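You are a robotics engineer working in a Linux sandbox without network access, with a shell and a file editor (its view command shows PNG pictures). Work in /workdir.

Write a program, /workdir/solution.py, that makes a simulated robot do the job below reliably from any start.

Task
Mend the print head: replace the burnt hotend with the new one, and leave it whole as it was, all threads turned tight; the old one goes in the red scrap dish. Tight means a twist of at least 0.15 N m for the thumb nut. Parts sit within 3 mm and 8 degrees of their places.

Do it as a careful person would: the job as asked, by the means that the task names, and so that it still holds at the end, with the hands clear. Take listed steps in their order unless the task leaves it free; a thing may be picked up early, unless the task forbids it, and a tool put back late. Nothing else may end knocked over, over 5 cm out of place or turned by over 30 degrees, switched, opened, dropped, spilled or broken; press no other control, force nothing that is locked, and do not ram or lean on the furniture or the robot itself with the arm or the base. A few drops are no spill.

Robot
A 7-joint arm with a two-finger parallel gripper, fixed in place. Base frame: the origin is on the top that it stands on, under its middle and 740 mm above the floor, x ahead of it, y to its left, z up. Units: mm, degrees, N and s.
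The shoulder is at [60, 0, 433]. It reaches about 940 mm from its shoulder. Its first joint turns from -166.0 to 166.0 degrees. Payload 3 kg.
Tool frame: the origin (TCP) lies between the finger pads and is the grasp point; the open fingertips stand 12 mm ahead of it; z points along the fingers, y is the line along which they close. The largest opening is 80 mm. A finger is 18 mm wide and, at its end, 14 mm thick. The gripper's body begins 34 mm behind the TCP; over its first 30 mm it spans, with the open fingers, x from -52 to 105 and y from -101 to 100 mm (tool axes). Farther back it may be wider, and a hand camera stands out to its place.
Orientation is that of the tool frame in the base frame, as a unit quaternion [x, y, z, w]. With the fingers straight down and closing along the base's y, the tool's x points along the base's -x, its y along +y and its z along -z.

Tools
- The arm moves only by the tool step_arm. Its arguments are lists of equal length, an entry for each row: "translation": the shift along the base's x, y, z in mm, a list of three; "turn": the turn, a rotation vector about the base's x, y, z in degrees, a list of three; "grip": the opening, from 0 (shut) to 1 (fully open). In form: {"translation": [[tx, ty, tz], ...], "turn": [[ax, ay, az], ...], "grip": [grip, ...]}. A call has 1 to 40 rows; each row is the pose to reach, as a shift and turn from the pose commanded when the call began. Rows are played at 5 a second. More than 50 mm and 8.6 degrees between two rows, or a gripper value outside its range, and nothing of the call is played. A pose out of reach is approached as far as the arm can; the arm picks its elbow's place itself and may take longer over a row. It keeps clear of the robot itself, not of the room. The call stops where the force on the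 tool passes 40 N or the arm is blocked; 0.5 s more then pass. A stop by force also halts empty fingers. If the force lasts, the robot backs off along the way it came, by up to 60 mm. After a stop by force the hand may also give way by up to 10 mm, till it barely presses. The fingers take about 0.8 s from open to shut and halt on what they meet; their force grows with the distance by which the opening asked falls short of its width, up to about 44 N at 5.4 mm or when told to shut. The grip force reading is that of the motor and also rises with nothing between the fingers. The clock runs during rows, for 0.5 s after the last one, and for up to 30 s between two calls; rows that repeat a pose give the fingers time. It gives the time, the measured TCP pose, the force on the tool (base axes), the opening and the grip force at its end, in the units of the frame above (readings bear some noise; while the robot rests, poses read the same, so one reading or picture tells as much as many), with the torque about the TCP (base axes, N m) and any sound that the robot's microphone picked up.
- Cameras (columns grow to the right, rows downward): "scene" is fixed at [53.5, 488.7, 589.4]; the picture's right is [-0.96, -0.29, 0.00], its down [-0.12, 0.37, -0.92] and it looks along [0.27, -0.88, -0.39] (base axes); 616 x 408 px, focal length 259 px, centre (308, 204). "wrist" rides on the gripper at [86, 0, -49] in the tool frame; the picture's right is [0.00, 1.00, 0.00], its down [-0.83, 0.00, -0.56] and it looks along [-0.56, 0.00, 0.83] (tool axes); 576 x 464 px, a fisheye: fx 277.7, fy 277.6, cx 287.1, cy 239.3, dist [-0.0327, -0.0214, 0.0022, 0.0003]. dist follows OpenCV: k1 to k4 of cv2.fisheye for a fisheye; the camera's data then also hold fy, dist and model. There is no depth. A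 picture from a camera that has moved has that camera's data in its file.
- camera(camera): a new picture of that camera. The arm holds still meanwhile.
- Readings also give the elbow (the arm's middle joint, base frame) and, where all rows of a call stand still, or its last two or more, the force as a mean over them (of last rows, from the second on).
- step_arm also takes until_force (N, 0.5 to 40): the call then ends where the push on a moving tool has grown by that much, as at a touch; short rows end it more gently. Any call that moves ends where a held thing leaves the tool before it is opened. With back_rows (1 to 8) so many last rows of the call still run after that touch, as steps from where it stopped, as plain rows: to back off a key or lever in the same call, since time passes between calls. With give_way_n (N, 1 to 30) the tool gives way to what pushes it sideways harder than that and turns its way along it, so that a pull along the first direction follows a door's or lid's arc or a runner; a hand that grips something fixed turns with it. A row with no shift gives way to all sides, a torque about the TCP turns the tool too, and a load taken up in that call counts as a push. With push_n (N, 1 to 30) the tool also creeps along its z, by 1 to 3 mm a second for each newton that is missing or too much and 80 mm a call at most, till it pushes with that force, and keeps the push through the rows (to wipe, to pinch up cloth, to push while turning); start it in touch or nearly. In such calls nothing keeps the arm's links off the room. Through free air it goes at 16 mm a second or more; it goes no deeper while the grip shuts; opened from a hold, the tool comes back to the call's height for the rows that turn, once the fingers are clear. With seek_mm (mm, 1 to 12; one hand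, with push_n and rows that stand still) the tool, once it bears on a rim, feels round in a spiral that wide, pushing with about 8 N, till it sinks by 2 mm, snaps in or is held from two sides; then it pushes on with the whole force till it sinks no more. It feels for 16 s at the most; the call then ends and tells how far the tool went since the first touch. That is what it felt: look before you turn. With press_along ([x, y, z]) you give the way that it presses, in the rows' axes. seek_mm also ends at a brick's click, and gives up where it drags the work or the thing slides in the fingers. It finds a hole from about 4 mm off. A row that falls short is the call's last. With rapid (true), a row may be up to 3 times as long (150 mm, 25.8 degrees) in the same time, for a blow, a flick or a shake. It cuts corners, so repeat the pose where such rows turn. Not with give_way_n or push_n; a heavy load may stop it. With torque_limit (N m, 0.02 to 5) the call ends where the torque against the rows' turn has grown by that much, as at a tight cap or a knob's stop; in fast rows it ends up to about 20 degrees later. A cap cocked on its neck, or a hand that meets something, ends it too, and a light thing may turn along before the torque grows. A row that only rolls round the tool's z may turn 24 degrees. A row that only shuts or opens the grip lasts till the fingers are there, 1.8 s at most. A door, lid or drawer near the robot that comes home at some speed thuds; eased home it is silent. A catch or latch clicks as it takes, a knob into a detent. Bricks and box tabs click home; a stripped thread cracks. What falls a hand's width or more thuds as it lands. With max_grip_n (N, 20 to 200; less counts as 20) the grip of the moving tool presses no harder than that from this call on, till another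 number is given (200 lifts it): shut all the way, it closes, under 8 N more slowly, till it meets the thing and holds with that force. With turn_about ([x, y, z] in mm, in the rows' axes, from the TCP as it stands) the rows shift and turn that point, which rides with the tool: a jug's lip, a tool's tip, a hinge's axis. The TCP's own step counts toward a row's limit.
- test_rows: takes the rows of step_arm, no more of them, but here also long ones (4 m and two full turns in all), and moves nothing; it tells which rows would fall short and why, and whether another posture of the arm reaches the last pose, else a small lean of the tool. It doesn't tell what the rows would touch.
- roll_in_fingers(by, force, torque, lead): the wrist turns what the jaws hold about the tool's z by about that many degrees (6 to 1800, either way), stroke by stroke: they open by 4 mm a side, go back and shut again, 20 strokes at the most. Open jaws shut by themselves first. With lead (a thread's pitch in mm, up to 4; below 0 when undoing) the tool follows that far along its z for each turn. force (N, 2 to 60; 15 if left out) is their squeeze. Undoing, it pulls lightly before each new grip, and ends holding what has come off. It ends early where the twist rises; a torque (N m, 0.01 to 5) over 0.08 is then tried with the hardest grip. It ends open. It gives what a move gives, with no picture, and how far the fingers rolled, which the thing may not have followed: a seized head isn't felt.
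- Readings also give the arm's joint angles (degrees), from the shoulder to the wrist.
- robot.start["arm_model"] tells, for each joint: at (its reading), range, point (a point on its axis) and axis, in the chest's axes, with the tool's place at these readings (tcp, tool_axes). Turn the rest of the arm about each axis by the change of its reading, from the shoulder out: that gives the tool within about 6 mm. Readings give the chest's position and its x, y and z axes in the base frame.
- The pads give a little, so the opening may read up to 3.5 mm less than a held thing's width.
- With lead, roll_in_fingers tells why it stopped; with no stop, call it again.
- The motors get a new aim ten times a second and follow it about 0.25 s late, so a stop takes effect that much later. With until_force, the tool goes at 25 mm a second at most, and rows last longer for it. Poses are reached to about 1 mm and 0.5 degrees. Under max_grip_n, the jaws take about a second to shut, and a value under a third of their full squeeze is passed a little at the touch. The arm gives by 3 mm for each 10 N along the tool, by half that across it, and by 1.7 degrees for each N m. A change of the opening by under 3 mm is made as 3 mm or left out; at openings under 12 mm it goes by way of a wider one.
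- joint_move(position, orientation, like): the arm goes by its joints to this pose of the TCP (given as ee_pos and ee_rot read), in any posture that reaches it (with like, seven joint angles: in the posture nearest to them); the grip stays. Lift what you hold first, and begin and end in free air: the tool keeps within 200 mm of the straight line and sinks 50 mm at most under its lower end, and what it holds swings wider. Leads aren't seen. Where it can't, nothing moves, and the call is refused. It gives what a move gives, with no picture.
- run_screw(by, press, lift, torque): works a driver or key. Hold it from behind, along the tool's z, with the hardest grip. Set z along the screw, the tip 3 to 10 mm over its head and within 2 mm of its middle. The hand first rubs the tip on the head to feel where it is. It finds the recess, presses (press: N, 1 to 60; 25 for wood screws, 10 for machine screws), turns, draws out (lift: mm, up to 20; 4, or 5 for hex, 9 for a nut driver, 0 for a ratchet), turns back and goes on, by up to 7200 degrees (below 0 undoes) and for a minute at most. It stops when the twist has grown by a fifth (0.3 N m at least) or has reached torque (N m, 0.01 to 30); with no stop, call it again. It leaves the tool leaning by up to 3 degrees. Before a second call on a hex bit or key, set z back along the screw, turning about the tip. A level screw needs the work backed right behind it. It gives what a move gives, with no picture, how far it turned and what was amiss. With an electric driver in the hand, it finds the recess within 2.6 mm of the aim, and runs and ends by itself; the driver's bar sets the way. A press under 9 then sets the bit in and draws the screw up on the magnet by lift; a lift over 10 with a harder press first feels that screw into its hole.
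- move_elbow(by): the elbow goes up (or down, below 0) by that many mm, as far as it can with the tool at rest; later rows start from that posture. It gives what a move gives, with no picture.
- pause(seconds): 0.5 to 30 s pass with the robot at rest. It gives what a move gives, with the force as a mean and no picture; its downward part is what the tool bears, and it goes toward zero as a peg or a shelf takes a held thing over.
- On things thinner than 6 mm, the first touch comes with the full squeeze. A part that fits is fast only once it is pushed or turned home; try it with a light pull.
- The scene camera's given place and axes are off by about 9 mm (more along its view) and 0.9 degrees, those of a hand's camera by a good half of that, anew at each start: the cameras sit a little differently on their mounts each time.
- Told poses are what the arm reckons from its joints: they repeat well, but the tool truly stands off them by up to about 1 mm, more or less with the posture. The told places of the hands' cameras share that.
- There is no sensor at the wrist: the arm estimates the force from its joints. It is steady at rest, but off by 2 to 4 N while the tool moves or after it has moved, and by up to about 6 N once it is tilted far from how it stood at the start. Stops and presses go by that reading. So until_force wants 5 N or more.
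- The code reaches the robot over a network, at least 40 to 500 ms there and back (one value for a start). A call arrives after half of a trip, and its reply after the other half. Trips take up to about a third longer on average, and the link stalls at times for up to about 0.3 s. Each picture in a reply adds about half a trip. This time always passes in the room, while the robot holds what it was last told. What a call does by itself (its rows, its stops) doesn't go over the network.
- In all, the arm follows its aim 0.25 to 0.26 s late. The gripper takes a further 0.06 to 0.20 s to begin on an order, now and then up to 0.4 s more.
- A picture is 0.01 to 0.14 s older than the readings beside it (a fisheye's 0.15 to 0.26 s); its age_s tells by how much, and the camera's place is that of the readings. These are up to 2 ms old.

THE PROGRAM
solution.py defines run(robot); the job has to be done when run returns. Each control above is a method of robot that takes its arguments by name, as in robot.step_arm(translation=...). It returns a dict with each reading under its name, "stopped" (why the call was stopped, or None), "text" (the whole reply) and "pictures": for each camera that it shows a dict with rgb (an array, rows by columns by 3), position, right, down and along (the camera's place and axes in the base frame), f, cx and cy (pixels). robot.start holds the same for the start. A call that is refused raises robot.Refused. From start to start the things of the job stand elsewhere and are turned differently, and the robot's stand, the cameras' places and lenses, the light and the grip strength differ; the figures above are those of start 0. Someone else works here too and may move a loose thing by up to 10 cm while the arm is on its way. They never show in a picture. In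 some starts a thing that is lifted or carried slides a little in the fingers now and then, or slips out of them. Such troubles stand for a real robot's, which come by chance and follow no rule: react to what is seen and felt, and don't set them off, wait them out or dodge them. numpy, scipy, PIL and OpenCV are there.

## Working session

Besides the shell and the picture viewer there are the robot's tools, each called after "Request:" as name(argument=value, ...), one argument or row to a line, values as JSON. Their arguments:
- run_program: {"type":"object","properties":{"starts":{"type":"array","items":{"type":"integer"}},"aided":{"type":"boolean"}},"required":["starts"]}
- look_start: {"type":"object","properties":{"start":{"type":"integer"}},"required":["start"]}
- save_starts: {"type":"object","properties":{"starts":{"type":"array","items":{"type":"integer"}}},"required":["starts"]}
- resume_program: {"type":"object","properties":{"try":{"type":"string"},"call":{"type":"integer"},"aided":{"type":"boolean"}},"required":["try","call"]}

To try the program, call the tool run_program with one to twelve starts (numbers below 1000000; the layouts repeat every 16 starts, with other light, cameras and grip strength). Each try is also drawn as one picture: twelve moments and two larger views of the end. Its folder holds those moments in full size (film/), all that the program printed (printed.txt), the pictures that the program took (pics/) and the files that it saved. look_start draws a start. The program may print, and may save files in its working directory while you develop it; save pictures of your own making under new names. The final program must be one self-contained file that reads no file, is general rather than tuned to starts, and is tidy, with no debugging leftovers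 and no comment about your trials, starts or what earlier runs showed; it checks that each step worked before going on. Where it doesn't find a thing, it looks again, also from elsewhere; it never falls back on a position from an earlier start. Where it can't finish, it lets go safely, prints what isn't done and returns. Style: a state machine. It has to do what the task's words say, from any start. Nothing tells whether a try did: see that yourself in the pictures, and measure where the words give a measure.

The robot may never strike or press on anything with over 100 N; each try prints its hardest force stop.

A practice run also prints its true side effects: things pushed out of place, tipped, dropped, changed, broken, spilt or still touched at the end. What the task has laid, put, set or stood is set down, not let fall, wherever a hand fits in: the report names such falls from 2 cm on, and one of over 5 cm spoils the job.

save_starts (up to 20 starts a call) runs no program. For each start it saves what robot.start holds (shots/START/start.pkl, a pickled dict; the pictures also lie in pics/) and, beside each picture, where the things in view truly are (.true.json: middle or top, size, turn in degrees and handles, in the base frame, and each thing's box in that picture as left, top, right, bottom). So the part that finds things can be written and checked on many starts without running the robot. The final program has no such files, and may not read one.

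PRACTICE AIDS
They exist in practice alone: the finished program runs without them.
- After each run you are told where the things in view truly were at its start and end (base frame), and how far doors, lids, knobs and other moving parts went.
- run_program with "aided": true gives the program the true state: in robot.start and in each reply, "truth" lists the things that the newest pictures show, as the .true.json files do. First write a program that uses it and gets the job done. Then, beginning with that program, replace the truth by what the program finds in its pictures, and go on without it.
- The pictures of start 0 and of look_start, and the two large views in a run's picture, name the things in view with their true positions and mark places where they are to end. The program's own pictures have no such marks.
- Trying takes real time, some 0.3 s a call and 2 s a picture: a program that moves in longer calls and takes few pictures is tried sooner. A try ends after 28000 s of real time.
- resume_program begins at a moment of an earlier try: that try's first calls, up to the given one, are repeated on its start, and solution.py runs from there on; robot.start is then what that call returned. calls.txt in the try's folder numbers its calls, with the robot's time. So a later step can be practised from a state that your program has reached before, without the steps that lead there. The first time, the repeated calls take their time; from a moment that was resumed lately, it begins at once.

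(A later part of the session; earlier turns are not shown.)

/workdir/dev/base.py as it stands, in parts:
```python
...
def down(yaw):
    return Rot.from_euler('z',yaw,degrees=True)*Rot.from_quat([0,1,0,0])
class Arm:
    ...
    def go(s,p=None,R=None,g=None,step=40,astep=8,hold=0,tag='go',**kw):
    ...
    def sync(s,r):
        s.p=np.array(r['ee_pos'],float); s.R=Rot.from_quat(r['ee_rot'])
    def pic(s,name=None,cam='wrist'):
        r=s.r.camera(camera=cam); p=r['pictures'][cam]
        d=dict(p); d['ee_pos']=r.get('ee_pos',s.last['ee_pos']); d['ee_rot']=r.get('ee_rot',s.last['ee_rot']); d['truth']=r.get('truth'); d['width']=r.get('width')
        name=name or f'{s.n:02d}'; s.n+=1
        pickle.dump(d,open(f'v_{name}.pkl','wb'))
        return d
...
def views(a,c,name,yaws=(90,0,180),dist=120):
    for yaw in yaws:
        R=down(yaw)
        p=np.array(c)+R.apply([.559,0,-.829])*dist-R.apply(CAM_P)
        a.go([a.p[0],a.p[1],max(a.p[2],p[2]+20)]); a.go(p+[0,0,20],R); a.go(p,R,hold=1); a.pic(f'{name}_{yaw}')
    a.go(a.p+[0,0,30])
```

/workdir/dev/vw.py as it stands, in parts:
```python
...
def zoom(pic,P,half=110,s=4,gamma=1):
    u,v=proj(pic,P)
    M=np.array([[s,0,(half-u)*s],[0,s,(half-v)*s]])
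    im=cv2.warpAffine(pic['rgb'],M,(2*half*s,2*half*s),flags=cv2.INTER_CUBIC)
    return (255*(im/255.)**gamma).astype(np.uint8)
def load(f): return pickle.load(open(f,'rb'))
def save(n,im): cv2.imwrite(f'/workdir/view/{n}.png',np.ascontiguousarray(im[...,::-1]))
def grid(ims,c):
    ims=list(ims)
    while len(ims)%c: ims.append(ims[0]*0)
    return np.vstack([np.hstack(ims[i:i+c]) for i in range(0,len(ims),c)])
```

Request:
run_program(
  starts=[14],
  aided=true,
)

```text
start 14: the program ran to its end; ended at 101 s after 57 calls; force stops 0; side effects: none; picture: runs/005_start14/film.png
truly, at the start (base frame, mm): new hotend middle [241.0, 370.0, 11.0], turned -80.0 degrees; hotend clamp middle [450.0, 268.0, 67.0], turned 0.0 degrees; thumb nut middle [470.0, 268.0, 78.0], turned 0.0 degrees; fan duct middle [450.0, 239.0, 55.0], turned 0.0 degrees; burnt hotend middle [450.0, 244.0, 50.0], turned 0.0 degrees; red scrap dish inside top [617.0, 251.0, 4.0], turned -17.0 degrees; leaflet middle [514.0, 559.0, 133.0], turned 7.0 degrees; red scrap dish middle [617.0, 251.0, 14.0], turned -17.0 degrees
truly, at the end (base frame, mm): new hotend middle [241.0, 370.0, 11.0], turned -80.0 degrees; hotend clamp middle [450.0, 268.0, 67.0], turned -1.0 degrees; thumb nut middle [470.0, 268.0, 79.0], turned -17.0 degrees; fan duct middle [380.0, 114.0, 21.0], turned 0.0 degrees; burnt hotend middle [450.0, 244.0, 50.0], turned 0.0 degrees; red scrap dish inside top [617.0, 251.0, 4.0], turned -17.0 degrees; red scrap dish middle [617.0, 251.0, 14.0], turned -17.0 degrees; leaflet middle [514.0, 559.0, 133.0], turned 7.0 degrees; stepper motor middle [830.0, 107.0, 31.0], turned -10.0 degrees
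90.1] F [-0.9, 1.2, 0.5] M [-0.13, -0.13, -0.02] w 40.0 gf 0.0 J7 -53.8 stop None  []
  corr t 63.0 p [469.8, 266.9, 100.0] cmd [470.5 267.2 100.1] yaw [ 0.1 -0.1 90.1] F [-1.1, 0.9, 0.9] M [-0.08, -0.18, 0.01] w 40.0 gf 0.1 J7 -53.9 stop None  []
go t 64.5 p [470.4, 268.6, 87.7] cmd [470. 268.  84.] yaw [ 0.3  0.1 90.1] F [-3.6, -0.2, 12.9] M [-0.1, 0.21, 0.03] w 40.3 gf 2.0 J7 -53.8 stop None  []
  corr t 65.4 p [470.6, 268.6, 87.6] cmd [469.6 267.4  80.3] yaw [ 0.5  0.1 90.1] F [-4.8, 0.5, 22.4] M [-0.11, 0.48, -0.07] w 40.6 gf 2.7 J7 -54.0 stop None  []
  corr t 66.3 p [470.6, 268.5, 87.4] cmd [469.  266.8  76.7] yaw [ 0.8  0.4 90.2] F [-3.9, 0.2, 28.2] M [-0.15, 0.59, 0.01] w 40.6 gf 1.8 J7 -54.2 stop None  []
  corr t 67.4 p [470.6, 268.5, 87.4] cmd [468.4 266.3  73.3] yaw [ 0.9  0.4 90.2] F [-3.5, -0.4, 34.9] M [-0.18, 0.74, 0.0] w 40.6 gf 2.1 J7 -54.3 stop None  []
clock: 101.1
ee_pos: [470.2, 266.7, 88.3]
ee_rot: [0.711, 0.703, 0.005, 0.002]
ft_force: [-1.4, 1.8, -1.0]
mean force: [-1.7, 1.7, -0.91]
moment: [-0.18, -0.18, -0.06]
width: 37.0
grip_force: 0.0
joint angles: [-9.4, 41.7, 34.2, 130.1, -61.2, 25.3, -193.4]
elbow: [325.1, 3.0, 622.9]
chest position: [0.0, -0.2, 433.0]
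chest axes: [[1.0, 0.0, 0.0], [0.0, 1.0, 0.0], [0.0, 0.0, 1.0]]
fingers rolled: -360.0
strokes: 4
[{'name': 'new hotend', 'centre': [241.0, 370.0, 11.0], 'size': [22.0, 68.0, 22.0], 'yaw': -80.0, 'tilt': 0, 'foot_top_z': [0.0, 22.0]}, {'name': 'hotend clamp', 'centre': [450.0, 268.0, 67.0], 'size': [56.0, 16.0, 17.0], 'yaw': -1.0, 'tilt': 0, 'foot_top_z': [58.0, 75.0]}, {'name': 'thumb nut', 'centre': [470.0, 268.0, 79.0], 'size': [24.0, 24.0, 20.0], 'yaw': -17.0, 'tilt': 0, 'foot_top_z': [69.0, 89.0]}, {'name': 'fan duct', 'centre': [380.0, 114.0, 21.0], 'size': [41.0, 30.0, 42.0], 'yaw': 0.0, 'tilt': 0, 'foot_top_z': [0.0, 42.0]}, {'name': 'burnt hotend', 'centre': [450.0, 244.0, 50.0], 'size': [22.0, 68.0, 22.0], 'yaw': 0.0, 'tilt': 0, 'foot_top_z': [39.0, 61.0]}, {'name': 'red scrap dish inside', 'top': [617.0, 251.0, 4.0], 'size': [126.0, 96.0], 'yaw': -17.0}, {'name': 'red scrap dish', 'centre': [617.0, 251.0, 14.0], 'size': [140.0, 110.0, 28.0], 'yaw': -17.0, 'tilt': 0, 'foot_top_z': [0.0, 28.0]}, {'name': 'leaflet', 'centre': [514.0, 559.0, 133.0], 'size': [420.0, 193.0, 265.0], 'yaw': 7.0, 'tilt': 0, 'foot_top_z': [0.0, 265.0]}, {'name': 'stepper motor', 'centre': [830.0, 107.0, 31.0], 'size': [42.0, 42.0, 62.0], 'yaw': -10.0, 'tilt': 0, 'foot_top_z': [0.0, 62.0]}]
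```

```bash
cd /workdir; cut -c1-190 runs/005_start14/printed.txt | head -75; cd dev;  python3 -c "
from vw import *
d='../runs/005_start14/'
save('a',grid([load(d+f'v_{n}.pkl')['rgb'] for n in ('d1','d2','d3','d4','n0','n1')],3))
ims=[zoom(load(d+f'v_noduct_{n}.pkl'),[450,244,55],130,2,.7) for n in (0,90,180)]
save('b',grid(ims,3))
"
```

```text
go t 3.1 p [450.2, 239.5, 159.8] cmd [450. 239. 160.] yaw [-0.  -0.  90.2] F [-0.9, 1.5, 0.2] M [-0.17, -0.22, -0.03] w 58.0 gf 0.1 J7 -58.4 stop None  []
go t 4.2 p [450.0, 239.4, 95.1] cmd [450. 239.  95.] yaw [-0.1 -0.1 89.8] F [0.3, 1.4, 1.3] M [-0.09, 0.12, -0.04] w 58.0 gf 0.0 J7 -57.6 stop None  []
  corr t 5.1 p [450.3, 238.3, 95.1] cmd [450.  238.6  94.9] yaw [-0.1 -0.1 90. ] F [0.3, 0.8, 0.4] M [-0.05, 0.07, 0.04] w 58.0 gf 0.1 J7 -57.8 stop None  []
  corr t 6.1 p [449.9, 239.3, 94.8] cmd [449.7 239.3  94.8] yaw [-0.1 -0.1 90. ] F [0.6, 0.7, 0.3] M [0.05, 0.08, 0.04] w 58.0 gf 0.1 J7 -57.6 stop None  []
  corr t 7.0 p [449.8, 239.2, 94.8] cmd [449.8 239.   95. ] yaw [-0.1 -0.1 90. ] F [0.6, 0.7, 0.4] M [0.06, 0.08, 0.04] w 58.0 gf 0.0 J7 -57.6 stop None  []
go t 8.7 p [449.7, 238.9, 59.7] cmd [450. 239.  60.] yaw [-0. -0. 90.] F [0.4, 0.7, -0.1] M [-0.08, 0.19, -0.01] w 58.0 gf 0.0 J7 -57.3 stop None  []
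  corr t 9.6 p [450.4, 239.5, 60.0] cmd [450.3 239.1  60.3] yaw [-0. -0. 90.] F [0.1, 0.9, -0.7] M [-0.03, 0.09, 0.02] w 58.0 gf 0.1 J7 -57.3 stop None  []
  corr t 10.5 p [449.5, 238.9, 60.3] cmd [449.9 238.6  60.3] yaw [-0. -0. 90.] F [-0.3, -0.6, -1.5] M [0.1, 0.13, -0.02] w 58.0 gf 0.2 J7 -57.3 stop None  []
  corr t 11.5 p [449.6, 238.9, 60.4] cmd [450.4 238.7  60. ] yaw [-0.1 -0.1 90. ] F [-0.3, -0.6, -1.2] M [0.09, 0.13, -0.02] w 58.0 gf 0.2 J7 -57.3 stop None  []
go t 14.5 p [450.3, 238.1, 60.3] cmd [450.4 238.7  60. ] yaw [-0.1 -0.1 89.8] F [0.8, -3.1, 0.1] M [0.1, -0.01, 0.04] w 40.9 gf 27.1 J7 -57.4 stop None  []
pull t 16.1 p [450.3, 238.1, 60.3] cmd [450.4 238.7  61.5] yaw [-0.1 -0.1 89.8] F [1.6, -2.8, -2.9] M [0.13, -0.02, 0.04] w 40.9 gf 27.0 J7 -57.3 stop None  []
pull t 17.5 p [450.3, 238.1, 60.3] cmd [450.4 238.7  63. ] yaw [-0.1 -0.1 89.8] F [3.4, -1.7, -8.0] M [0.15, -0.04, 0.04] w 40.9 gf 27.1 J7 -57.3 stop None  []
pull t 18.9 p [450.3, 238.0, 60.4] cmd [450.4 238.7  64.5] yaw [-0.1 -0.1 89.8] F [4.2, -1.1, -11.0] M [0.14, -0.06, 0.03] w 40.9 gf 27.1 J7 -57.3 stop None  []
pull t 20.2 p [450.2, 238.6, 66.3] cmd [450.4 238.7  66. ] yaw [ 0.   0.  89.8] F [-0.1, 0.8, 0.3] M [0.02, 0.07, -0.16] w 40.9 gf 27.7 J7 -57.3 stop None  []
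pull t 21.6 p [450.1, 238.5, 67.4] cmd [450.4 238.7  67.5] yaw [-0.1 -0.1 89.8] F [0.9, 1.3, 0.7] M [-0.06, 0.15, -0.12] w 40.9 gf 27.2 J7 -57.3 stop None  []
pull t 22.9 p [450.0, 238.5, 68.9] cmd [450.4 238.7  69. ] yaw [-0.1 -0.1 89.8] F [0.8, 0.1, -0.2] M [0.02, 0.11, -0.1] w 40.9 gf 26.9 J7 -57.3 stop None  []
pull t 24.3 p [450.1, 238.7, 70.2] cmd [450.4 238.7  70.5] yaw [-0.1 -0.1 89.8] F [1.0, 0.6, -0.1] M [0.01, 0.12, -0.09] w 40.9 gf 27.4 J7 -57.3 stop None  []
pull t 25.6 p [450.2, 238.8, 72.3] cmd [450.4 238.7  72. ] yaw [-0.1 -0.1 89.8] F [0.5, 2.2, -1.1] M [-0.12, 0.11, -0.02] w 40.9 gf 27.4 J7 -59.5 stop None  []
go t 27.6 p [449.7, 238.4, 129.5] cmd [450. 239. 130.] yaw [ 0.   0.  89.8] F [0.8, 0.2, -0.3] M [0.08, 0.21, 0.01] w 40.9 gf 28.3 J7 -58.9 stop None  []
go t 29.4 p [380.1, 114.0, 130.5] cmd [380. 114. 130.] yaw [ 0.  -0.1 89.8] F [1.2, 1.9, -0.3] M [-0.21, 0.17, -0.04] w 40.9 gf 28.5 J7 -69.4 stop None  []
go t 30.7 p [379.5, 113.8, 34.9] cmd [380. 114.  35.] yaw [ 0.  -0.1 89.8] F [0.8, 1.6, -0.7] M [-0.09, 0.11, -0.05] w 40.9 gf 27.9 J7 -68.5 stop None  []
clock: 32.9
ee_pos: [380.2, 113.7, 26.6]
ee_rot: [-0.706, 0.708, 0.0, 0.0]
ft_force: [0.5, 2.1, 0.3]
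moment: [-0.17, -0.05, 0.01]
width: 40.9
grip_force: 28.0
joint angles: [19.9, 39.1, -0.8, 154.7, -2.2, -13.9, -68.5]
elbow: [308.1, 88.9, 626.1]
joints allow a turn about the tool's z of: [270.0, -220.0]
chest position: [0.0, -0.2, 433.0]
chest axes: [[1.0, 0.0, 0.0], [0.0, 1.0, 0.0], [0.0, 0.0, 1.0]]
stopped in row 7: the force on the tool changed by as much as was asked; the commanded pose now lies on the row's line, as far along as the tool got
go t 32.9 p [380.2, 113.7, 26.6] cmd [380.2 113.7  26.6] yaw [ 0.   0.  89.8] F [0.5, 2.1, 0.3] M [-0.17, -0.05, 0.01] w 40.9 gf 28.0 J7 -68.5 stop stopped in row 7: the force on the tool ch
go t 34.7 p [380.1, 113.7, 26.3] cmd [380.2 113.7  26.6] yaw [ 0.   0.  89.8] F [0.4, 1.9, -0.2] M [-0.16, 0.1, -0.01] w 58.0 gf 0.0 J7 -68.5 stop None  []
go t 36.0 p [379.5, 113.6, 135.9] cmd [380.2 113.7 136.6] yaw [-0.1 -0.1 89.8] F [-0.9, 1.3, -0.5] M [-0.08, -0.05, -0.15] w 58.0 gf 0.2 J7 -67.9 stop None  []
go t 37.6 p [379.7, 113.7, 135.8] cmd [380.2 113.7 136.6] yaw [ 0.   0.  89.8] F [-0.8, 1.5, -0.4] M [-0.09, -0.05, -0.15] w 80.1 gf 0.1 J7 -67.9 stop None  []
go t 38.6 p [379.7, 113.7, 135.8] cmd [380.2 113.7 136.6] yaw [ 0.   0.  89.8] F [-0.9, 1.1, -0.3] M [-0.05, -0.05, -0.15] w 80.1 gf 0.0 J7 -67.9 stop None  []
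go t 40.3 p [450.0, 263.6, 125.0] cmd [450.   262.92 125.48] yaw [ 0.   0.1 89.8] F [-0.6, 0.9, 0.8] M [0.02, -0.09, -0.17] w 80.1 gf 0.0 J7 -53.4 stop None  []
go t 41.4 p [449.4, 262.9, 104.6] cmd [450.   262.92 105.48] yaw [ 0.   0.  89.8] F [0.4, 1.6, 1.4] M [-0.04, 0.17, -0.08] w 80.1 gf 0.1 J7 -53.3 stop None  []
go t 42.8 p [450.0, 262.9, 125.2] cmd [450.   262.92 125.48] yaw [ 0.1 -0.1 90.2] F [-1.2, 1.1, -0.2] M [-0.11, -0.11, -0.11] w 80.1 gf 0.0 J7 -55.3 stop None  []
go t 46.0 p [468.6, 244.3, 124.9] cmd [468.92 244.   125.48] yaw [0.1 0.2 0.1] F [-0.6, 2.0, 1.3] M [-0.28, 0.07, 0.04] w 80.1 gf 0.0 J7 13.7 stop None  []
go t 47.2 p [468.0, 244.3, 105.3] cmd [468.92 244.   105.48] yaw [0.  0.3 0.2] F [-0.5, 1.9, -1.3] M [-0.1, 0.02, 0.07] w 80.1 gf 0.1 J7 12.3 stop None  []
go t 48.4 p [467.9, 244.4, 124.6] cmd [468.92 244.   125.48] yaw [0.1 0.3 0.2] F [-0.4, 1.8, -0.5] M [-0.09, 0.06, -0.01] w 80.1 gf 0.1 J7 12.2 stop None  []
go t 53.7 p [430.8, 244.7, 125.6] cmd [431.08 244.   125.48] yaw [   0.2    0.4 -179.5] F [-0.1, 2.6, 1.0] M [-0.2, 0.06, 0.02] w 80.1 gf 0.1 J7 -125.2 stop None  []
go t 54.9 p [430.7, 244.1, 105.2] cmd [431.08 244.   105.48] yaw [   0.2    0.2 -179.7] F [0.4, 2.1, 1.3] M [-0.19, 0.08, -0.05] w 80.1 gf 0.0 J7 -122.7 stop None  []
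go t 56.1 p [430.1, 244.4, 135.5] cmd [431.08 244.   135.48] yaw [   0.     0.2 -179.7] F [0.7, 2.4, 0.0] M [-0.17, 0.1, -0.05] w 80.1 gf 0.0 J7 -126.1 stop None  []
go t 59.2 p [470.1, 268.6, 130.0] cmd [470. 268. 130.] yaw [ 0.1 -0.1 89.9] F [0.1, 0.4, 0.2] M [0.0, 0.1, -0.05] w 40.0 gf 0.1 J7 -54.2 stop None  []
go t 60.2 p [469.5, 268.5, 99.4] cmd [470. 268. 100.] yaw [ 0.1 -0.1 90.1] F [-0.7, 0.9, -1.2] M [-0.03, -0.08, -0.11] w 40.0 gf 0.1 J7 -53.8 stop None  []
  corr t 61.1 p [469.9, 267.2, 100.3] cmd [470.5 267.5 100.6] yaw [ 0.1 -0.1 90.1] F [-0.5, 1.8, 0.1] M [-0.21, -0.14, -0.05] w 40.0 gf 0.0 J7 -53.9 stop None  []
  corr t 62.0 p [470.1, 269.1, 100.2] cmd [470.6 268.3 100.3] yaw [ 0.1 -0.1 90.1] F [-0.9, 1.2, 0.5] M [-0.13, -0.13, -0.02] w 40.0 gf 0.0 J7 -53.8 stop None  []
  corr t 63.0 p [469.8, 266.9, 100.0] cmd [470.5 267.2 100.1] yaw [ 0.1 -0.1 90.1] F [-1.1, 0.9, 0.9] M [-0.08, -0.18, 0.01] w 40.0 gf 0.1 J7 -53.9 stop None  []
go t 64.5 p [470.4, 268.6, 87.7] cmd [470. 268.  84.] yaw [ 0.3  0.1 90.1] F [-3.6, -0.2, 12.9] M [-0.1, 0.21, 0.03] w 40.3 gf 2.0 J7 -53.8 stop None  []
  corr t 65.4 p [470.6, 268.6, 87.6] cmd [469.6 267.4  80.3] yaw [ 0.5  0.1 90.1] F [-4.8, 0.5, 22.4] M [-0.11, 0.48, -0.07] w 40.6 gf 2.7 J7 -54.0 stop None  []
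  corr t 66.3 p [470.6, 268.5, 87.4] cmd [469.  266.8  76.7] yaw [ 0.8  0.4 90.2] F [-3.9, 0.2, 28.2] M [-0.15, 0.59, 0.01] w 40.6 gf 1.8 J7 -54.2 stop None  []
  corr t 67.4 p [470.6, 268.5, 87.4] cmd [468.4 266.3  73.3] yaw [ 0.9  0.4 90.2] F [-3.5, -0.4, 34.9] M [-0.18, 0.74, 0.0] w 40.6 gf 2.1 J7 -54.3 stop None  []
clock: 101.1
ee_pos: [470.2, 266.7, 88.3]
ee_rot: [0.711, 0.703, 0.005, 0.002]
ft_force: [-1.4, 1.8, -1.0]
mean force: [-1.7, 1.7, -0.91]
moment: [-0.18, -0.18, -0.06]
width: 37.0
grip_force: 0.0
joint angles: [-9.4, 41.7, 34.2, 130.1, -61.2, 25.3, -193.4]
elbow: [325.1, 3.0, 622.9]
chest position: [0.0, -0.2, 433.0]
chest axes: [[1.0, 0.0, 0.0], [0.0, 1.0, 0.0], [0.0, 0.0, 1.0]]
fingers rolled: -360.0
strokes: 4
[{'name': 'new hotend', 'centre': [241.0, 370.0, 11.0], 'size': [22.0, 68.0, 22.0], 'yaw': -80.0, 'tilt': 0, 'foot_top_z': [0.0, 22.0]}, {'name': 'hotend clamp', 'centre': [450.0, 268.0, 67.
```

View /workdir/view/a.png

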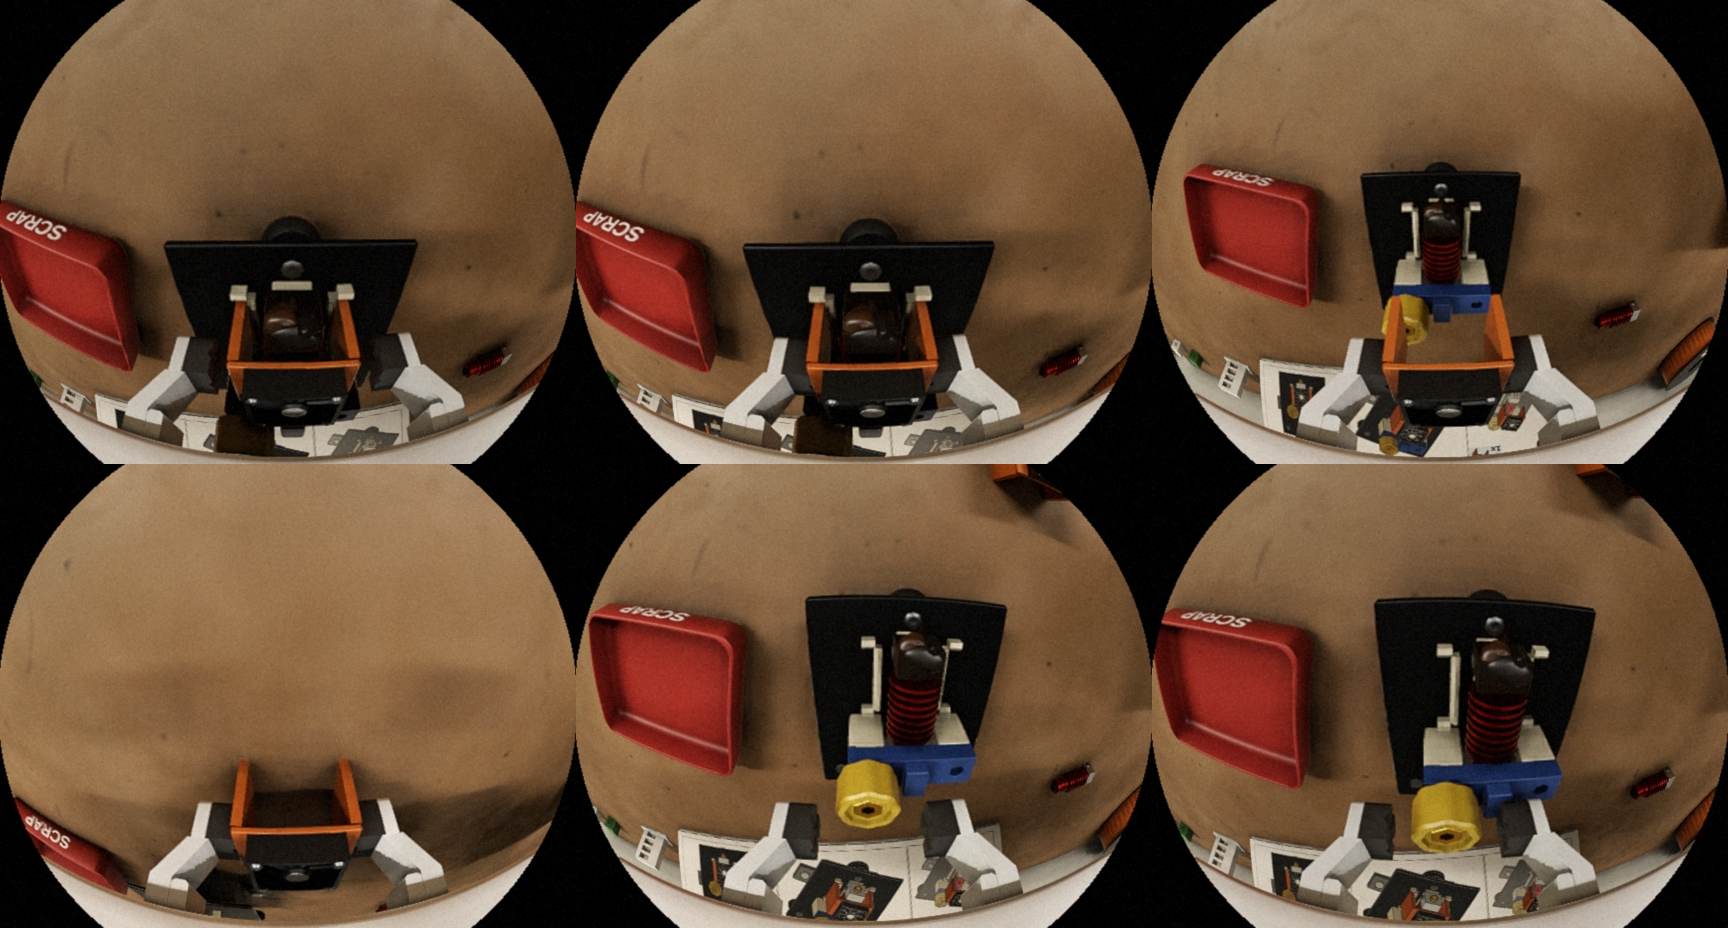

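View /workdir/view/b.png

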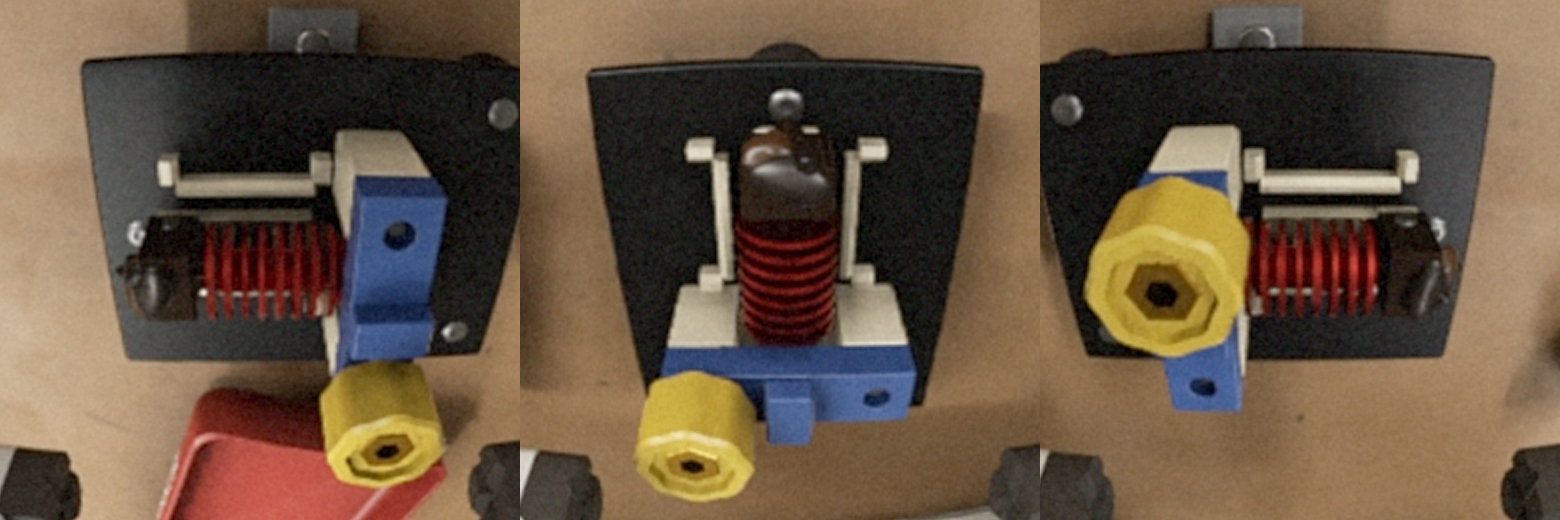

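```bash
cd /workdir/dev; grep -n "" ../runs/005_start14/calls.txt | tail -16; cat > e3.py <<'E'
def run(robot):
    a=Arm(robot)
    O=np.array([450,244,0.])
    a.go(O+[20,24,100],down(90),g=.5)
    a.go(O+[20,24,88.7],step=5,hold=2)
    for i in range(8):
        r=robot.roll_in_fingers(by=-360,force=25,lead=-0.8); print(r['text']); a.sync(r); a.g=r['width']/80
        t=robot.camera(camera='scene'); print([k for k in t['truth'] if k['name'] in('thumb nut','hotend clamp')])
        if r['width']<27: break
    a.pic('n2')
E
cat base.py e3.py > ../solution.py
```

```text
42:42 54.9 s step_arm
43:43 55.1 s camera
44:44 56.1 s step_arm
45:45 59.2 s step_arm
46:46 60.2 s step_arm
47:47 61.1 s step_arm
48:48 62.0 s step_arm
49:49 63.0 s step_arm
50:50 63.2 s camera
51:51 64.5 s step_arm
52:52 65.4 s step_arm
53:53 66.3 s step_arm
54:54 67.4 s step_arm
55:55 67.7 s camera
56:56 101.1 s roll_in_fingers
57:57 101.3 s camera
```

Request:
resume_program(
  try="runs/005_start14",
  call=46,
  aided=true,
)

```text
start 14: the program ran to its end; ended at 283 s after 17 calls; force stops 0; side effects: ph nut is still touched; picture: runs/006_start14/film.png
truly, at the start (base frame, mm): new hotend middle [241.0, 370.0, 11.0], turned -80.0 degrees; hotend clamp middle [450.0, 268.0, 67.0], turned 0.0 degrees; thumb nut middle [470.0, 268.0, 78.0], turned 0.0 degrees; fan duct middle [450.0, 239.0, 55.0], turned 0.0 degrees; burnt hotend middle [450.0, 244.0, 50.0], turned 0.0 degrees; red scrap dish inside top [617.0, 251.0, 4.0], turned -17.0 degrees; leaflet middle [514.0, 559.0, 133.0], turned 7.0 degrees; red scrap dish middle [617.0, 251.0, 14.0], turned -17.0 degrees
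truly, at the end (base frame, mm): new hotend middle [241.0, 370.0, 11.0], turned -80.0 degrees; hotend clamp middle [450.0, 268.0, 67.0], turned 0.0 degrees; thumb nut middle [470.0, 267.0, 88.0], turned 165.0 degrees; fan duct middle [380.0, 114.0, 21.0], turned 0.0 degrees; burnt hotend middle [450.0, 244.0, 50.0], turned 0.0 degrees; red scrap dish inside top [617.0, 251.0, 4.0], turned -17.0 degrees; red scrap dish middle [617.0, 251.0, 14.0], turned -17.0 degrees; leaflet middle [514.0, 559.0, 133.0], turned 7.0 degrees; stepper motor middle [830.0, 107.0, 31.0], turned -10.0 degrees
t position: [0.0, -0.2, 433.0]
chest axes: [[1.0, 0.0, 0.0], [0.0, 1.0, 0.0], [0.0, 0.0, 1.0]]
fingers rolled: -360.0
strokes: 3
[{'name': 'hotend clamp', 'centre': [450.0, 268.0, 67.0], 'size': [56.0, 16.0, 17.0], 'yaw': 0.0, 'tilt': 0, 'foot_top_z': [58.0, 75.0]}, {'name': 'thumb nut', 'centre': [470.0, 268.0, 81.0], 'size': [24.0, 24.0, 20.0], 'yaw': -15.0, 'tilt': 0, 'foot_top_z': [71.0, 91.0]}]
clock: 230.7
ee_pos: [470.4, 267.0, 90.9]
ee_rot: [0.707, 0.707, 0.001, -0.001]
ft_force: [0.6, 0.7, 0.4]
mean force: [0.87, 0.66, 0.41]
moment: [-0.08, -0.01, -0.02]
width: 36.1
grip_force: 0.1
joint angles: [-16.5, 45.4, 41.3, 129.3, -66.5, 30.7, -191.7]
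elbow: [333.0, -24.0, 610.9]
chest position: [0.0, -0.2, 433.0]
chest axes: [[1.0, 0.0, 0.0], [0.0, 1.0, 0.0], [0.0, 0.0, 1.0]]
fingers rolled: -360.0
strokes: 3
[{'name': 'hotend clamp', 'centre': [450.0, 268.0, 67.0], 'size': [56.0, 16.0, 17.0], 'yaw': 0.0, 'tilt': 0, 'foot_top_z': [58.0, 75.0]}, {'name': 'thumb nut', 'centre': [470.0, 268.0, 82.0], 'size': [24.0, 24.0, 20.0], 'yaw': -15.0, 'tilt': 0, 'foot_top_z': [72.0, 92.0]}]
clock: 264.4
ee_pos: [470.4, 266.5, 91.5]
ee_rot: [0.706, 0.708, 0.002, -0.001]
ft_force: [0.3, 1.8, 0.5]
mean force: [0.18, 1.83, 0.51]
moment: [-0.11, -0.03, 0.02]
width: 36.1
grip_force: 0.1
joint angles: [-16.7, 45.3, 41.3, 129.5, -66.6, 30.6, -191.9]
elbow: [332.2, -25.1, 611.1]
chest position: [0.0, -0.2, 433.0]
chest axes: [[1.0, 0.0, 0.0], [0.0, 1.0, 0.0], [0.0, 0.0, 1.0]]
fingers rolled: -360.0
strokes: 3
[{'name': 'hotend clamp', 'centre': [450.0, 268.0, 67.0], 'size': [56.0, 16.0, 17.0], 'yaw': 0.0, 'tilt': 0, 'foot_top_z': [58.0, 75.0]}, {'name': 'thumb nut', 'centre': [470.0, 268.0, 83.0], 'size': [24.0, 24.0, 20.0], 'yaw': -15.0, 'tilt': 0, 'foot_top_z': [73.0, 93.0]}]
clock: 282.3
ee_pos: [470.2, 267.5, 96.2]
ee_rot: [0.706, 0.708, 0.001, 0.0]
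ft_force: [0.7, -0.4, 0.2]
moment: [0.19, 0.01, 0.01]
width: 23.0
grip_force: 22.9
joint angles: [-17.0, 44.6, 41.9, 129.9, -66.0, 30.9, -192.2]
elbow: [330.2, -25.0, 615.3]
chest position: [0.0, -0.2, 433.0]
chest axes: [[1.0, 0.0, 0.0], [0.0, 1.0, 0.0], [0.0, 0.0, 1.0]]
fingers rolled: -180.0
strokes: 2
stopped: it has come off its thread and is still held
[{'name': 'hotend clamp', 'centre': [450.0, 268.0, 67.0], 'size': [56.0, 16.0, 17.0], 'yaw': 0.0, 'tilt': 0, 'foot_top_z': [58.0, 75.0]}, {'name': 'thumb nut', 'centre': [470.0, 267.0, 88.0], 'size': [24.0, 24.0, 20.0], 'yaw': 165.0, 'tilt': 0, 'foot_top_z': [78.0, 98.0]}]
```

```bash
cd /workdir/dev; tail -4 ../runs/006_start14/calls.txt; cat > e4.py <<'E'
def run(robot):
    a=Arm(robot); a.g=0
    O=np.array([450,244,0.])
    def unwind(y):
        pass
    a.go(a.p+[0,0,30],step=10,max_grip_n=25); a.pic('nut_held')
    a.go(O+[20,0,130],down(200)); a.go(O+[0,-130,130],down(90))
    a.go(O+[0,-130,30]); a.go(O+[0,-130,14],step=2,until_force=6); a.go(g=.5,hold=2); a.go(a.p+[0,0,110]); a.go(g=1)
    views(a,O+[0,-130,10],'nut',(90,),110)
    views(a,O+[0,10,60],'nonut',(90,0,180),115)
    a.go(O+[0,24,120],down(180),g=.4)
    a.go(O+[0,24,74.5],step=10,hold=2); a.pic('c0')
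    a.go(g=0,max_grip_n=25,hold=5); a.pic('c1')
    for i in range(3): a.go(a.p+[0,0,3],hold=2,tag='pull')
    a.go(O+[0,24,125],step=10); a.pic('c2')
    a.go(O+[80,-130,125]); a.go(O+[80,-130,26]);  a.go(O+[80,-130,12],step=2,until_force=6); a.go(g=.4,hold=2); a.go(a.p+[0,0,110]); a.go(g=1)
    views(a,O+[80,-130,10],'clamp',(180,90),110)
    views(a,O+[0,10,60],'noclamp',(90,0,180),115)
    a.go(O+[0,-2,120],down(90),g=.45)
    a.go(O+[0,-2,55],step=10,hold=2,until_force=10); a.pic('h0')
    a.go(g=0,max_grip_n=25,hold=5); a.pic('h1')
    for i in range(3): a.go(a.p+[0,0,3],hold=2,tag='pull')
    a.go(O+[0,-2,125],step=10); a.pic('h2')
    a.go([617,251,125],down(73)); a.go([617,251,30]); a.go([617,251,15],step=2,until_force=6); a.go(g=.45,hold=2); a.go(a.p+[0,0,110]); a.go(g=1); a.pic('dish')
    views(a,O+[0,10,50],'empty',(90,0,180,45),115)
    a.go([241,370,150],down(10))
    views(a,[241,370,11],'new',(10,100,190),115)
E
cat base.py e4.py > ../solution.py
```

```text
60 264.6 s camera
61 282.3 s roll_in_fingers
62 282.6 s camera
63 282.9 s camera
```

Request:
resume_program(
  try="runs/006_start14",
  call=61,
  aided=true,
)

```text
start 14: the program ran to its end; ended at 442 s after 113 calls; force stops 1, the hardest at 44 N; side effects: none; picture: runs/007_start14/film.png
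truly, at the start (base frame, mm): new hotend middle [241.0, 370.0, 11.0], turned -80.0 degrees; hotend clamp middle [450.0, 268.0, 67.0], turned 0.0 degrees; thumb nut middle [470.0, 268.0, 78.0], turned 0.0 degrees; fan duct middle [450.0, 239.0, 55.0], turned 0.0 degrees; burnt hotend middle [450.0, 244.0, 50.0], turned 0.0 degrees; red scrap dish inside top [617.0, 251.0, 4.0], turned -17.0 degrees; leaflet middle [514.0, 559.0, 133.0], turned 7.0 degrees; red scrap dish middle [617.0, 251.0, 14.0], turned -17.0 degrees
truly, at the end (base frame, mm): new hotend middle [241.0, 370.0, 11.0], turned -80.0 degrees; hotend clamp middle [530.0, 114.0, 9.0], turned 0.0 degrees; thumb nut middle [450.0, 116.0, 10.0], turned -15.0 degrees; fan duct middle [379.0, 114.0, 21.0], turned 1.0 degrees; burnt hotend middle [617.0, 254.0, 15.0], turned -17.0 degrees; red scrap dish inside top [617.0, 252.0, 4.0], turned -17.0 degrees; leaflet middle [514.0, 559.0, 133.0], turned 7.0 degrees; red scrap dish middle [617.0, 252.0, 14.0], turned -17.0 degrees; filament spool middle [-140.0, 581.0, 32.0], turned 0.0 degrees
.8] F [0.4, -0.4, 0.6] M [0.2, -0.12, -0.12] w 79.8 gf 0.1 J7 -104.1 stop None  []
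go t 417.6 p [427.8, 253.5, 116.2] cmd [428.28 254.   116.33] yaw [ -0.4  -0.  179.8] F [1.2, 0.8, -1.4] M [0.01, -0.04, -0.05] w 79.8 gf 0.0 J7 -107.2 stop None  []
go t 421.8 p [464.9, 269.3, 115.9] cmd [465.35 269.35 116.33] yaw [ 0.   0.5 44.9] F [-0.1, 1.8, 1.1] M [0.01, -0.24, -0.09] w 79.8 gf 0.1 J7 0.7 stop None  []
go t 422.9 p [465.0, 268.6, 96.8] cmd [465.35 269.35  96.33] yaw [ 0.1  0.4 45. ] F [0.8, 2.8, 0.8] M [-0.19, -0.05, -0.04] w 79.8 gf 0.1 J7 1.4 stop None  []
go t 424.2 p [464.5, 268.3, 125.9] cmd [465.35 269.35 126.33] yaw [ 0.1  0.4 45. ] F [-0.6, 1.2, -0.8] M [-0.04, -0.22, -0.14] w 79.8 gf 0.1 J7 0.1 stop None  []
go t 426.4 p [240.0, 370.2, 150.6] cmd [241. 370. 150.] yaw [-0.1  0.2  9.8] F [1.7, 0.8, -1.0] M [0.06, -0.03, -0.01] w 79.8 gf 0.0 J7 59.8 stop None  []
go t 427.3 p [240.7, 369.7, 150.2] cmd [241. 370. 150.] yaw [ 0.   0.3 10. ] F [1.2, 0.1, -0.8] M [0.21, -0.07, -0.03] w 79.8 gf 0.1 J7 59.2 stop None  []
go t 428.4 p [262.5, 373.3, 76.9] cmd [262.39 373.77  77.33] yaw [-0.1  0.5 10. ] F [0.7, 2.6, -0.7] M [-0.23, -0.12, 0.02] w 79.8 gf 0.1 J7 59.4 stop None  []
go t 429.6 p [261.8, 373.3, 57.6] cmd [262.39 373.77  57.33] yaw [ 0.   0.3 10. ] F [0.0, 1.8, 0.2] M [-0.02, -0.05, -0.11] w 79.8 gf 0.1 J7 59.7 stop None  []
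go t 431.0 p [262.2, 373.2, 77.3] cmd [262.39 373.77  77.33] yaw [-0.1  0.3 10. ] F [1.7, 0.5, 0.0] M [0.23, 0.18, -0.17] w 79.8 gf 0.0 J7 59.3 stop None  []
go t 434.1 p [236.9, 391.4, 77.1] cmd [237.23 391.39  77.33] yaw [ -0.7   0.4 100.2] F [0.1, 2.3, -0.3] M [-0.11, -0.1, -0.01] w 79.8 gf 0.0 J7 -0.3 stop None  []
go t 435.3 p [236.6, 390.7, 57.5] cmd [237.23 391.39  57.33] yaw [-0.5  0.3 99.8] F [1.2, 2.2, -0.9] M [-0.07, 0.02, -0.14] w 79.8 gf 0.0 J7 2.0 stop None  []
go t 436.6 p [237.0, 390.9, 77.5] cmd [237.23 391.39  77.33] yaw [-0.5  0.3 99.8] F [-0.2, 1.4, 0.4] M [-0.06, -0.23, -0.06] w 79.8 gf 0.1 J7 -0.1 stop None  []
go t 439.7 p [219.7, 365.6, 77.5] cmd [219.61 366.23  77.33] yaw [   0.3    0.  -169.8] F [0.4, 0.3, 0.7] M [0.11, -0.01, -0.07] w 79.8 gf 0.0 J7 -71.2 stop None  []
go t 440.8 p [219.0, 365.6, 56.8] cmd [219.61 366.23  57.33] yaw [   0.2    0.  -170. ] F [0.6, 0.6, -0.5] M [0.09, 0.07, 0.0] w 79.8 gf 0.2 J7 -66.3 stop None  []
go t 442.1 p [219.4, 365.6, 87.6] cmd [219.61 366.23  87.33] yaw [   0.3    0.  -170. ] F [-1.0, 1.7, -1.1] M [-0.04, -0.18, -0.18] w 79.8 gf 0.0 J7 -73.2 stop None  []
```

```bash
cd /workdir; grep -v -E "^(chest|elbow|joint|moment|ee_|clock|width|grip_f|ft_)" runs/007_start14/printed.txt | cut -c1-175 | awk 'NR<=12 || /pull|stopped|w (1|2|3|4)/' | head -70; cd dev;  python3 -c "
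from vw import *
d='../runs/007_start14/'
save('a',grid([load(d+f'v_{n}.pkl')['rgb'] for n in ('nut_held','c1','c2','h1','h2','dish')],3))
ims=[zoom(load(d+f'v_{k}_{n}.pkl'),[450,250,50],100,3,.7) for k in ('nonut','noclamp','empty') for n in (0,90,180)]
save('b',grid(ims,3))
"
```

```text
go t 283.8 p [469.9, 267.1, 126.5] cmd [470.1 267.2 126.2] yaw [  0.1   0.  -89.7] F [0.3, 0.6, -1.3] M [0.1, -0.03, -0.11] w 23.0 gf 22.8 J7 -195.2 stop None  []
go t 286.7 p [470.4, 244.0, 130.1] cmd [470. 244. 130.] yaw [   0.2    0.2 -159.9] F [0.9, 2.5, 0.5] M [-0.2, 0.12, -0.05] w 23.0 gf 23.0 J7 -133.8 stop None  []
go t 290.2 p [450.2, 114.6, 130.5] cmd [450. 114. 130.] yaw [-0.  -0.1 90.3] F [-0.5, 1.6, -0.7] M [-0.07, -0.06, 0.01] w 23.0 gf 23.4 J7 -52.2 stop None  []
go t 291.5 p [450.1, 114.1, 30.3] cmd [450. 114.  30.] yaw [ 0.  -0.1 89.8] F [0.7, 1.1, 0.1] M [-0.04, 0.06, 0.0] w 23.0 gf 23.3 J7 -42.6 stop None  []
stopped in row 8: the force on the tool changed by as much as was asked; the commanded pose now lies on the row's line, as far along as the tool got
go t 293.9 p [450.1, 114.8, 18.6] cmd [450.1 114.8  18.6] yaw [ 0.  -0.1 89.8] F [0.7, 0.9, 2.7] M [-0.02, -0.01, 0.02] w 23.0 gf 23.1 J7 -42.3 stop stopped in row 8: the forc
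go t 295.4 p [450.1, 114.7, 18.5] cmd [450.1 114.8  18.6] yaw [ 0.  -0.1 89.8] F [0.7, 0.7, 2.6] M [0.0, -0.01, 0.02] w 40.0 gf 0.1 J7 -42.3 stop None  []
go t 296.7 p [449.8, 114.3, 128.9] cmd [450.1 114.8 128.6] yaw [-0.1 -0.3 89.8] F [0.0, 1.2, 0.5] M [-0.1, -0.08, -0.01] w 40.0 gf 0.1 J7 -50.3 stop None  []
go t 298.2 p [449.9, 114.4, 128.5] cmd [450.1 114.8 128.6] yaw [ 0.  -0.1 89.8] F [-0.1, 1.2, 0.2] M [-0.07, -0.08, -0.03] w 80.1 gf 0.1 J7 -50.4 stop None  []
go t 299.1 p [449.9, 114.4, 128.5] cmd [450.1 114.8 128.6] yaw [ 0.  -0.1 89.8] F [-0.2, 1.3, 0.1] M [-0.09, -0.08, -0.02] w 80.1 gf 0.1 J7 -50.4 stop None  []
go t 300.3 p [450.0, 137.9, 71.7] cmd [450.   138.51  72.19] yaw [ 0.1  0.1 90.3] F [1.0, 1.9, 0.3] M [-0.03, 0.05, -0.05] w 80.1 gf 0.2 J7 -41.6 stop None  []
stops so far: 1, the hardest at 44 N
stopped in row 2: the force on the tool passed its limit at 44 N (the readings are from after the stop); the commanded pose is now the measured one
go t 301.5 p [448.8, 137.6, 53.6] cmd [448.8 137.6  53.6] yaw [ 0.3  0.3 90.3] F [-0.9, 0.5, 0.9] M [0.01, -0.17, -0.04] w 80.1 gf 0.1 J7 -40.5 stop stopped in row 2: the forc
go t 324.1 p [449.8, 267.6, 74.8] cmd [450.  268.   74.5] yaw [  0.2  -0.2 180. ] F [0.9, 2.0, 1.0] M [-0.02, 0.02, 0.04] w 31.9 gf 0.1 J7 -104.4 stop None  []
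go t 327.2 p [449.8, 267.6, 74.9] cmd [450.  268.   74.5] yaw [  0.2  -0.2 180. ] F [1.1, 2.2, 0.9] M [-0.04, 0.04, 0.05] w 15.4 gf 23.4 J7 -104.4 stop None  []
pull t 328.9 p [449.9, 267.5, 77.8] cmd [450.  268.   77.5] yaw [  0.2  -0.  180. ] F [1.2, 1.3, 0.3] M [-0.06, -0.02, -0.05] w 15.4 gf 23.9 J7 -104.8 stop None  []
pull t 330.2 p [449.7, 267.4, 80.7] cmd [450.  268.   80.5] yaw [  0.2  -0.  180. ] F [0.5, 1.0, 0.4] M [-0.01, -0.07, -0.03] w 15.4 gf 24.4 J7 -105.1 stop None  []
pull t 331.6 p [450.0, 267.7, 84.1] cmd [450.  268.   83.5] yaw [  0.2  -0.  179.9] F [0.9, 0.8, -0.1] M [-0.03, 0.01, -0.02] w 15.4 gf 24.3 J7 -105.5 stop None  []
go t 333.3 p [449.8, 267.4, 125.6] cmd [450. 268. 125.] yaw [  0.2  -0.  180. ] F [-0.2, 2.2, 0.0] M [-0.01, -0.2, -0.05] w 15.4 gf 24.1 J7 -110.6 stop None  []
go t 335.3 p [529.9, 113.5, 125.0] cmd [530. 114. 125.] yaw [ -0.   -0.2 179.9] F [-1.4, 1.9, -0.3] M [-0.18, -0.14, 0.11] w 15.4 gf 23.9 J7 -133.3 stop None  []
go t 336.6 p [530.4, 113.8, 26.4] cmd [530. 114.  26.] yaw [   0.     0.2 -180. ] F [0.5, 0.8, 0.7] M [0.08, -0.02, -0.11] w 15.4 gf 23.7 J7 -123.1 stop None  []
stopped in row 7: the force on the tool changed by as much as was asked; the commanded pose now lies on the row's line, as far along as the tool got
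go t 338.8 p [530.0, 113.6, 16.6] cmd [530.  113.6  16.6] yaw [ -0.   -0.  179.9] F [0.8, 1.2, 1.6] M [-0.1, 0.02, 0.03] w 15.4 gf 23.8 J7 -122.3 stop stopped in row 7: the fo
go t 340.4 p [530.0, 113.6, 16.6] cmd [530.  113.6  16.6] yaw [ -0.   -0.2 179.9] F [0.9, 0.9, 1.1] M [-0.08, 0.01, 0.01] w 32.5 gf 0.0 J7 -122.3 stop None  []
go t 341.9 p [529.8, 113.3, 125.9] cmd [530.  113.6 126.6] yaw [ -0.  -0. 180.] F [0.6, 2.0, 1.0] M [-0.08, -0.01, 0.03] w 32.5 gf 0.1 J7 -133.3 stop None  []
go t 375.1 p [449.8, 243.2, 119.7] cmd [450. 242. 120.] yaw [-0.1  0.3 90. ] F [0.6, 2.2, 0.5] M [-0.09, 0.0, -0.09] w 36.4 gf 0.1 J7 -36.3 stop None  []
go t 378.8 p [450.0, 241.9, 54.7] cmd [450. 242.  55.] yaw [-0.1  0.4 90.2] F [0.1, 0.8, 0.5] M [0.09, -0.12, 0.05] w 36.4 gf 0.1 J7 -31.3 stop None  []
go t 381.9 p [450.0, 241.9, 54.8] cmd [450. 242.  55.] yaw [-0.1  0.4 90.2] F [0.1, 0.8, 0.6] M [0.09, -0.12, 0.04] w 20.7 gf 23.1 J7 -31.3 stop None  []
pull t 383.6 p [450.3, 242.0, 57.7] cmd [450. 242.  58.] yaw [-0.1  0.4 90.2] F [0.0, 1.3, -0.8] M [0.07, -0.07, 0.04] w 20.7 gf 23.1 J7 -31.4 stop None  []
pull t 384.9 p [450.1, 241.9, 60.8] cmd [450. 242.  61.] yaw [-0.1  0.4 90.2] F [-0.2, 1.4, -0.4] M [0.0, -0.09, -0.11] w 20.7 gf 22.8 J7 -31.6 stop None  []
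pull t 386.3 p [450.2, 241.9, 63.5] cmd [450. 242.  64.] yaw [-0.1  0.4 90.2] F [0.2, 1.2, -2.0] M [0.04, -0.09, -0.05] w 20.7 gf 22.8 J7 -31.8 stop None  []
go t 388.4 p [449.8, 242.1, 124.9] cmd [450. 242. 125.] yaw [-0.3  0.3 90.2] F [-0.2, 2.0, -0.1] M [-0.03, -0.01, -0.09] w 20.7 gf 22.2 J7 -36.8 stop None  []
go t 390.4 p [617.3, 250.8, 124.6] cmd [617. 251. 125.] yaw [ 0.1 -0.1 73.2] F [0.8, 1.3, 0.1] M [-0.06, -0.11, 0.05] w 20.7 gf 23.1 J7 -35.6 stop None  []
go t 391.8 p [617.4, 251.7, 30.2] cmd [617. 251.  30.] yaw [ 0.  -0.4 73.2] F [-0.4, 1.8, 0.9] M [-0.02, -0.17, 0.03] w 20.7 gf 22.5 J7 -33.6 stop None  []
stopped in row 8: the force on the tool changed by as much as was asked; the commanded pose now lies on the row's line, as far along as the tool got
go t 394.2 p [617.5, 251.6, 19.6] cmd [617.5 251.6  19.6] yaw [ 0.1 -0.4 73.2] F [0.7, 0.5, 1.2] M [0.04, 0.02, 0.09] w 20.7 gf 22.9 J7 -33.6 stop stopped in row 8: the force 
go t 395.8 p [617.5, 251.6, 19.5] cmd [617.5 251.6  19.6] yaw [ 0.1 -0.4 73.2] F [1.0, 0.5, 0.9] M [0.04, 0.02, 0.09] w 35.8 gf 0.0 J7 -33.6 stop None  []
go t 397.1 p [616.4, 250.9, 129.1] cmd [617.5 251.6 129.6] yaw [ 0.1  0.  73.2] F [0.3, 1.1, 0.4] M [0.1, -0.11, -0.13] w 35.8 gf 0.1 J7 -35.7 stop None  []
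```

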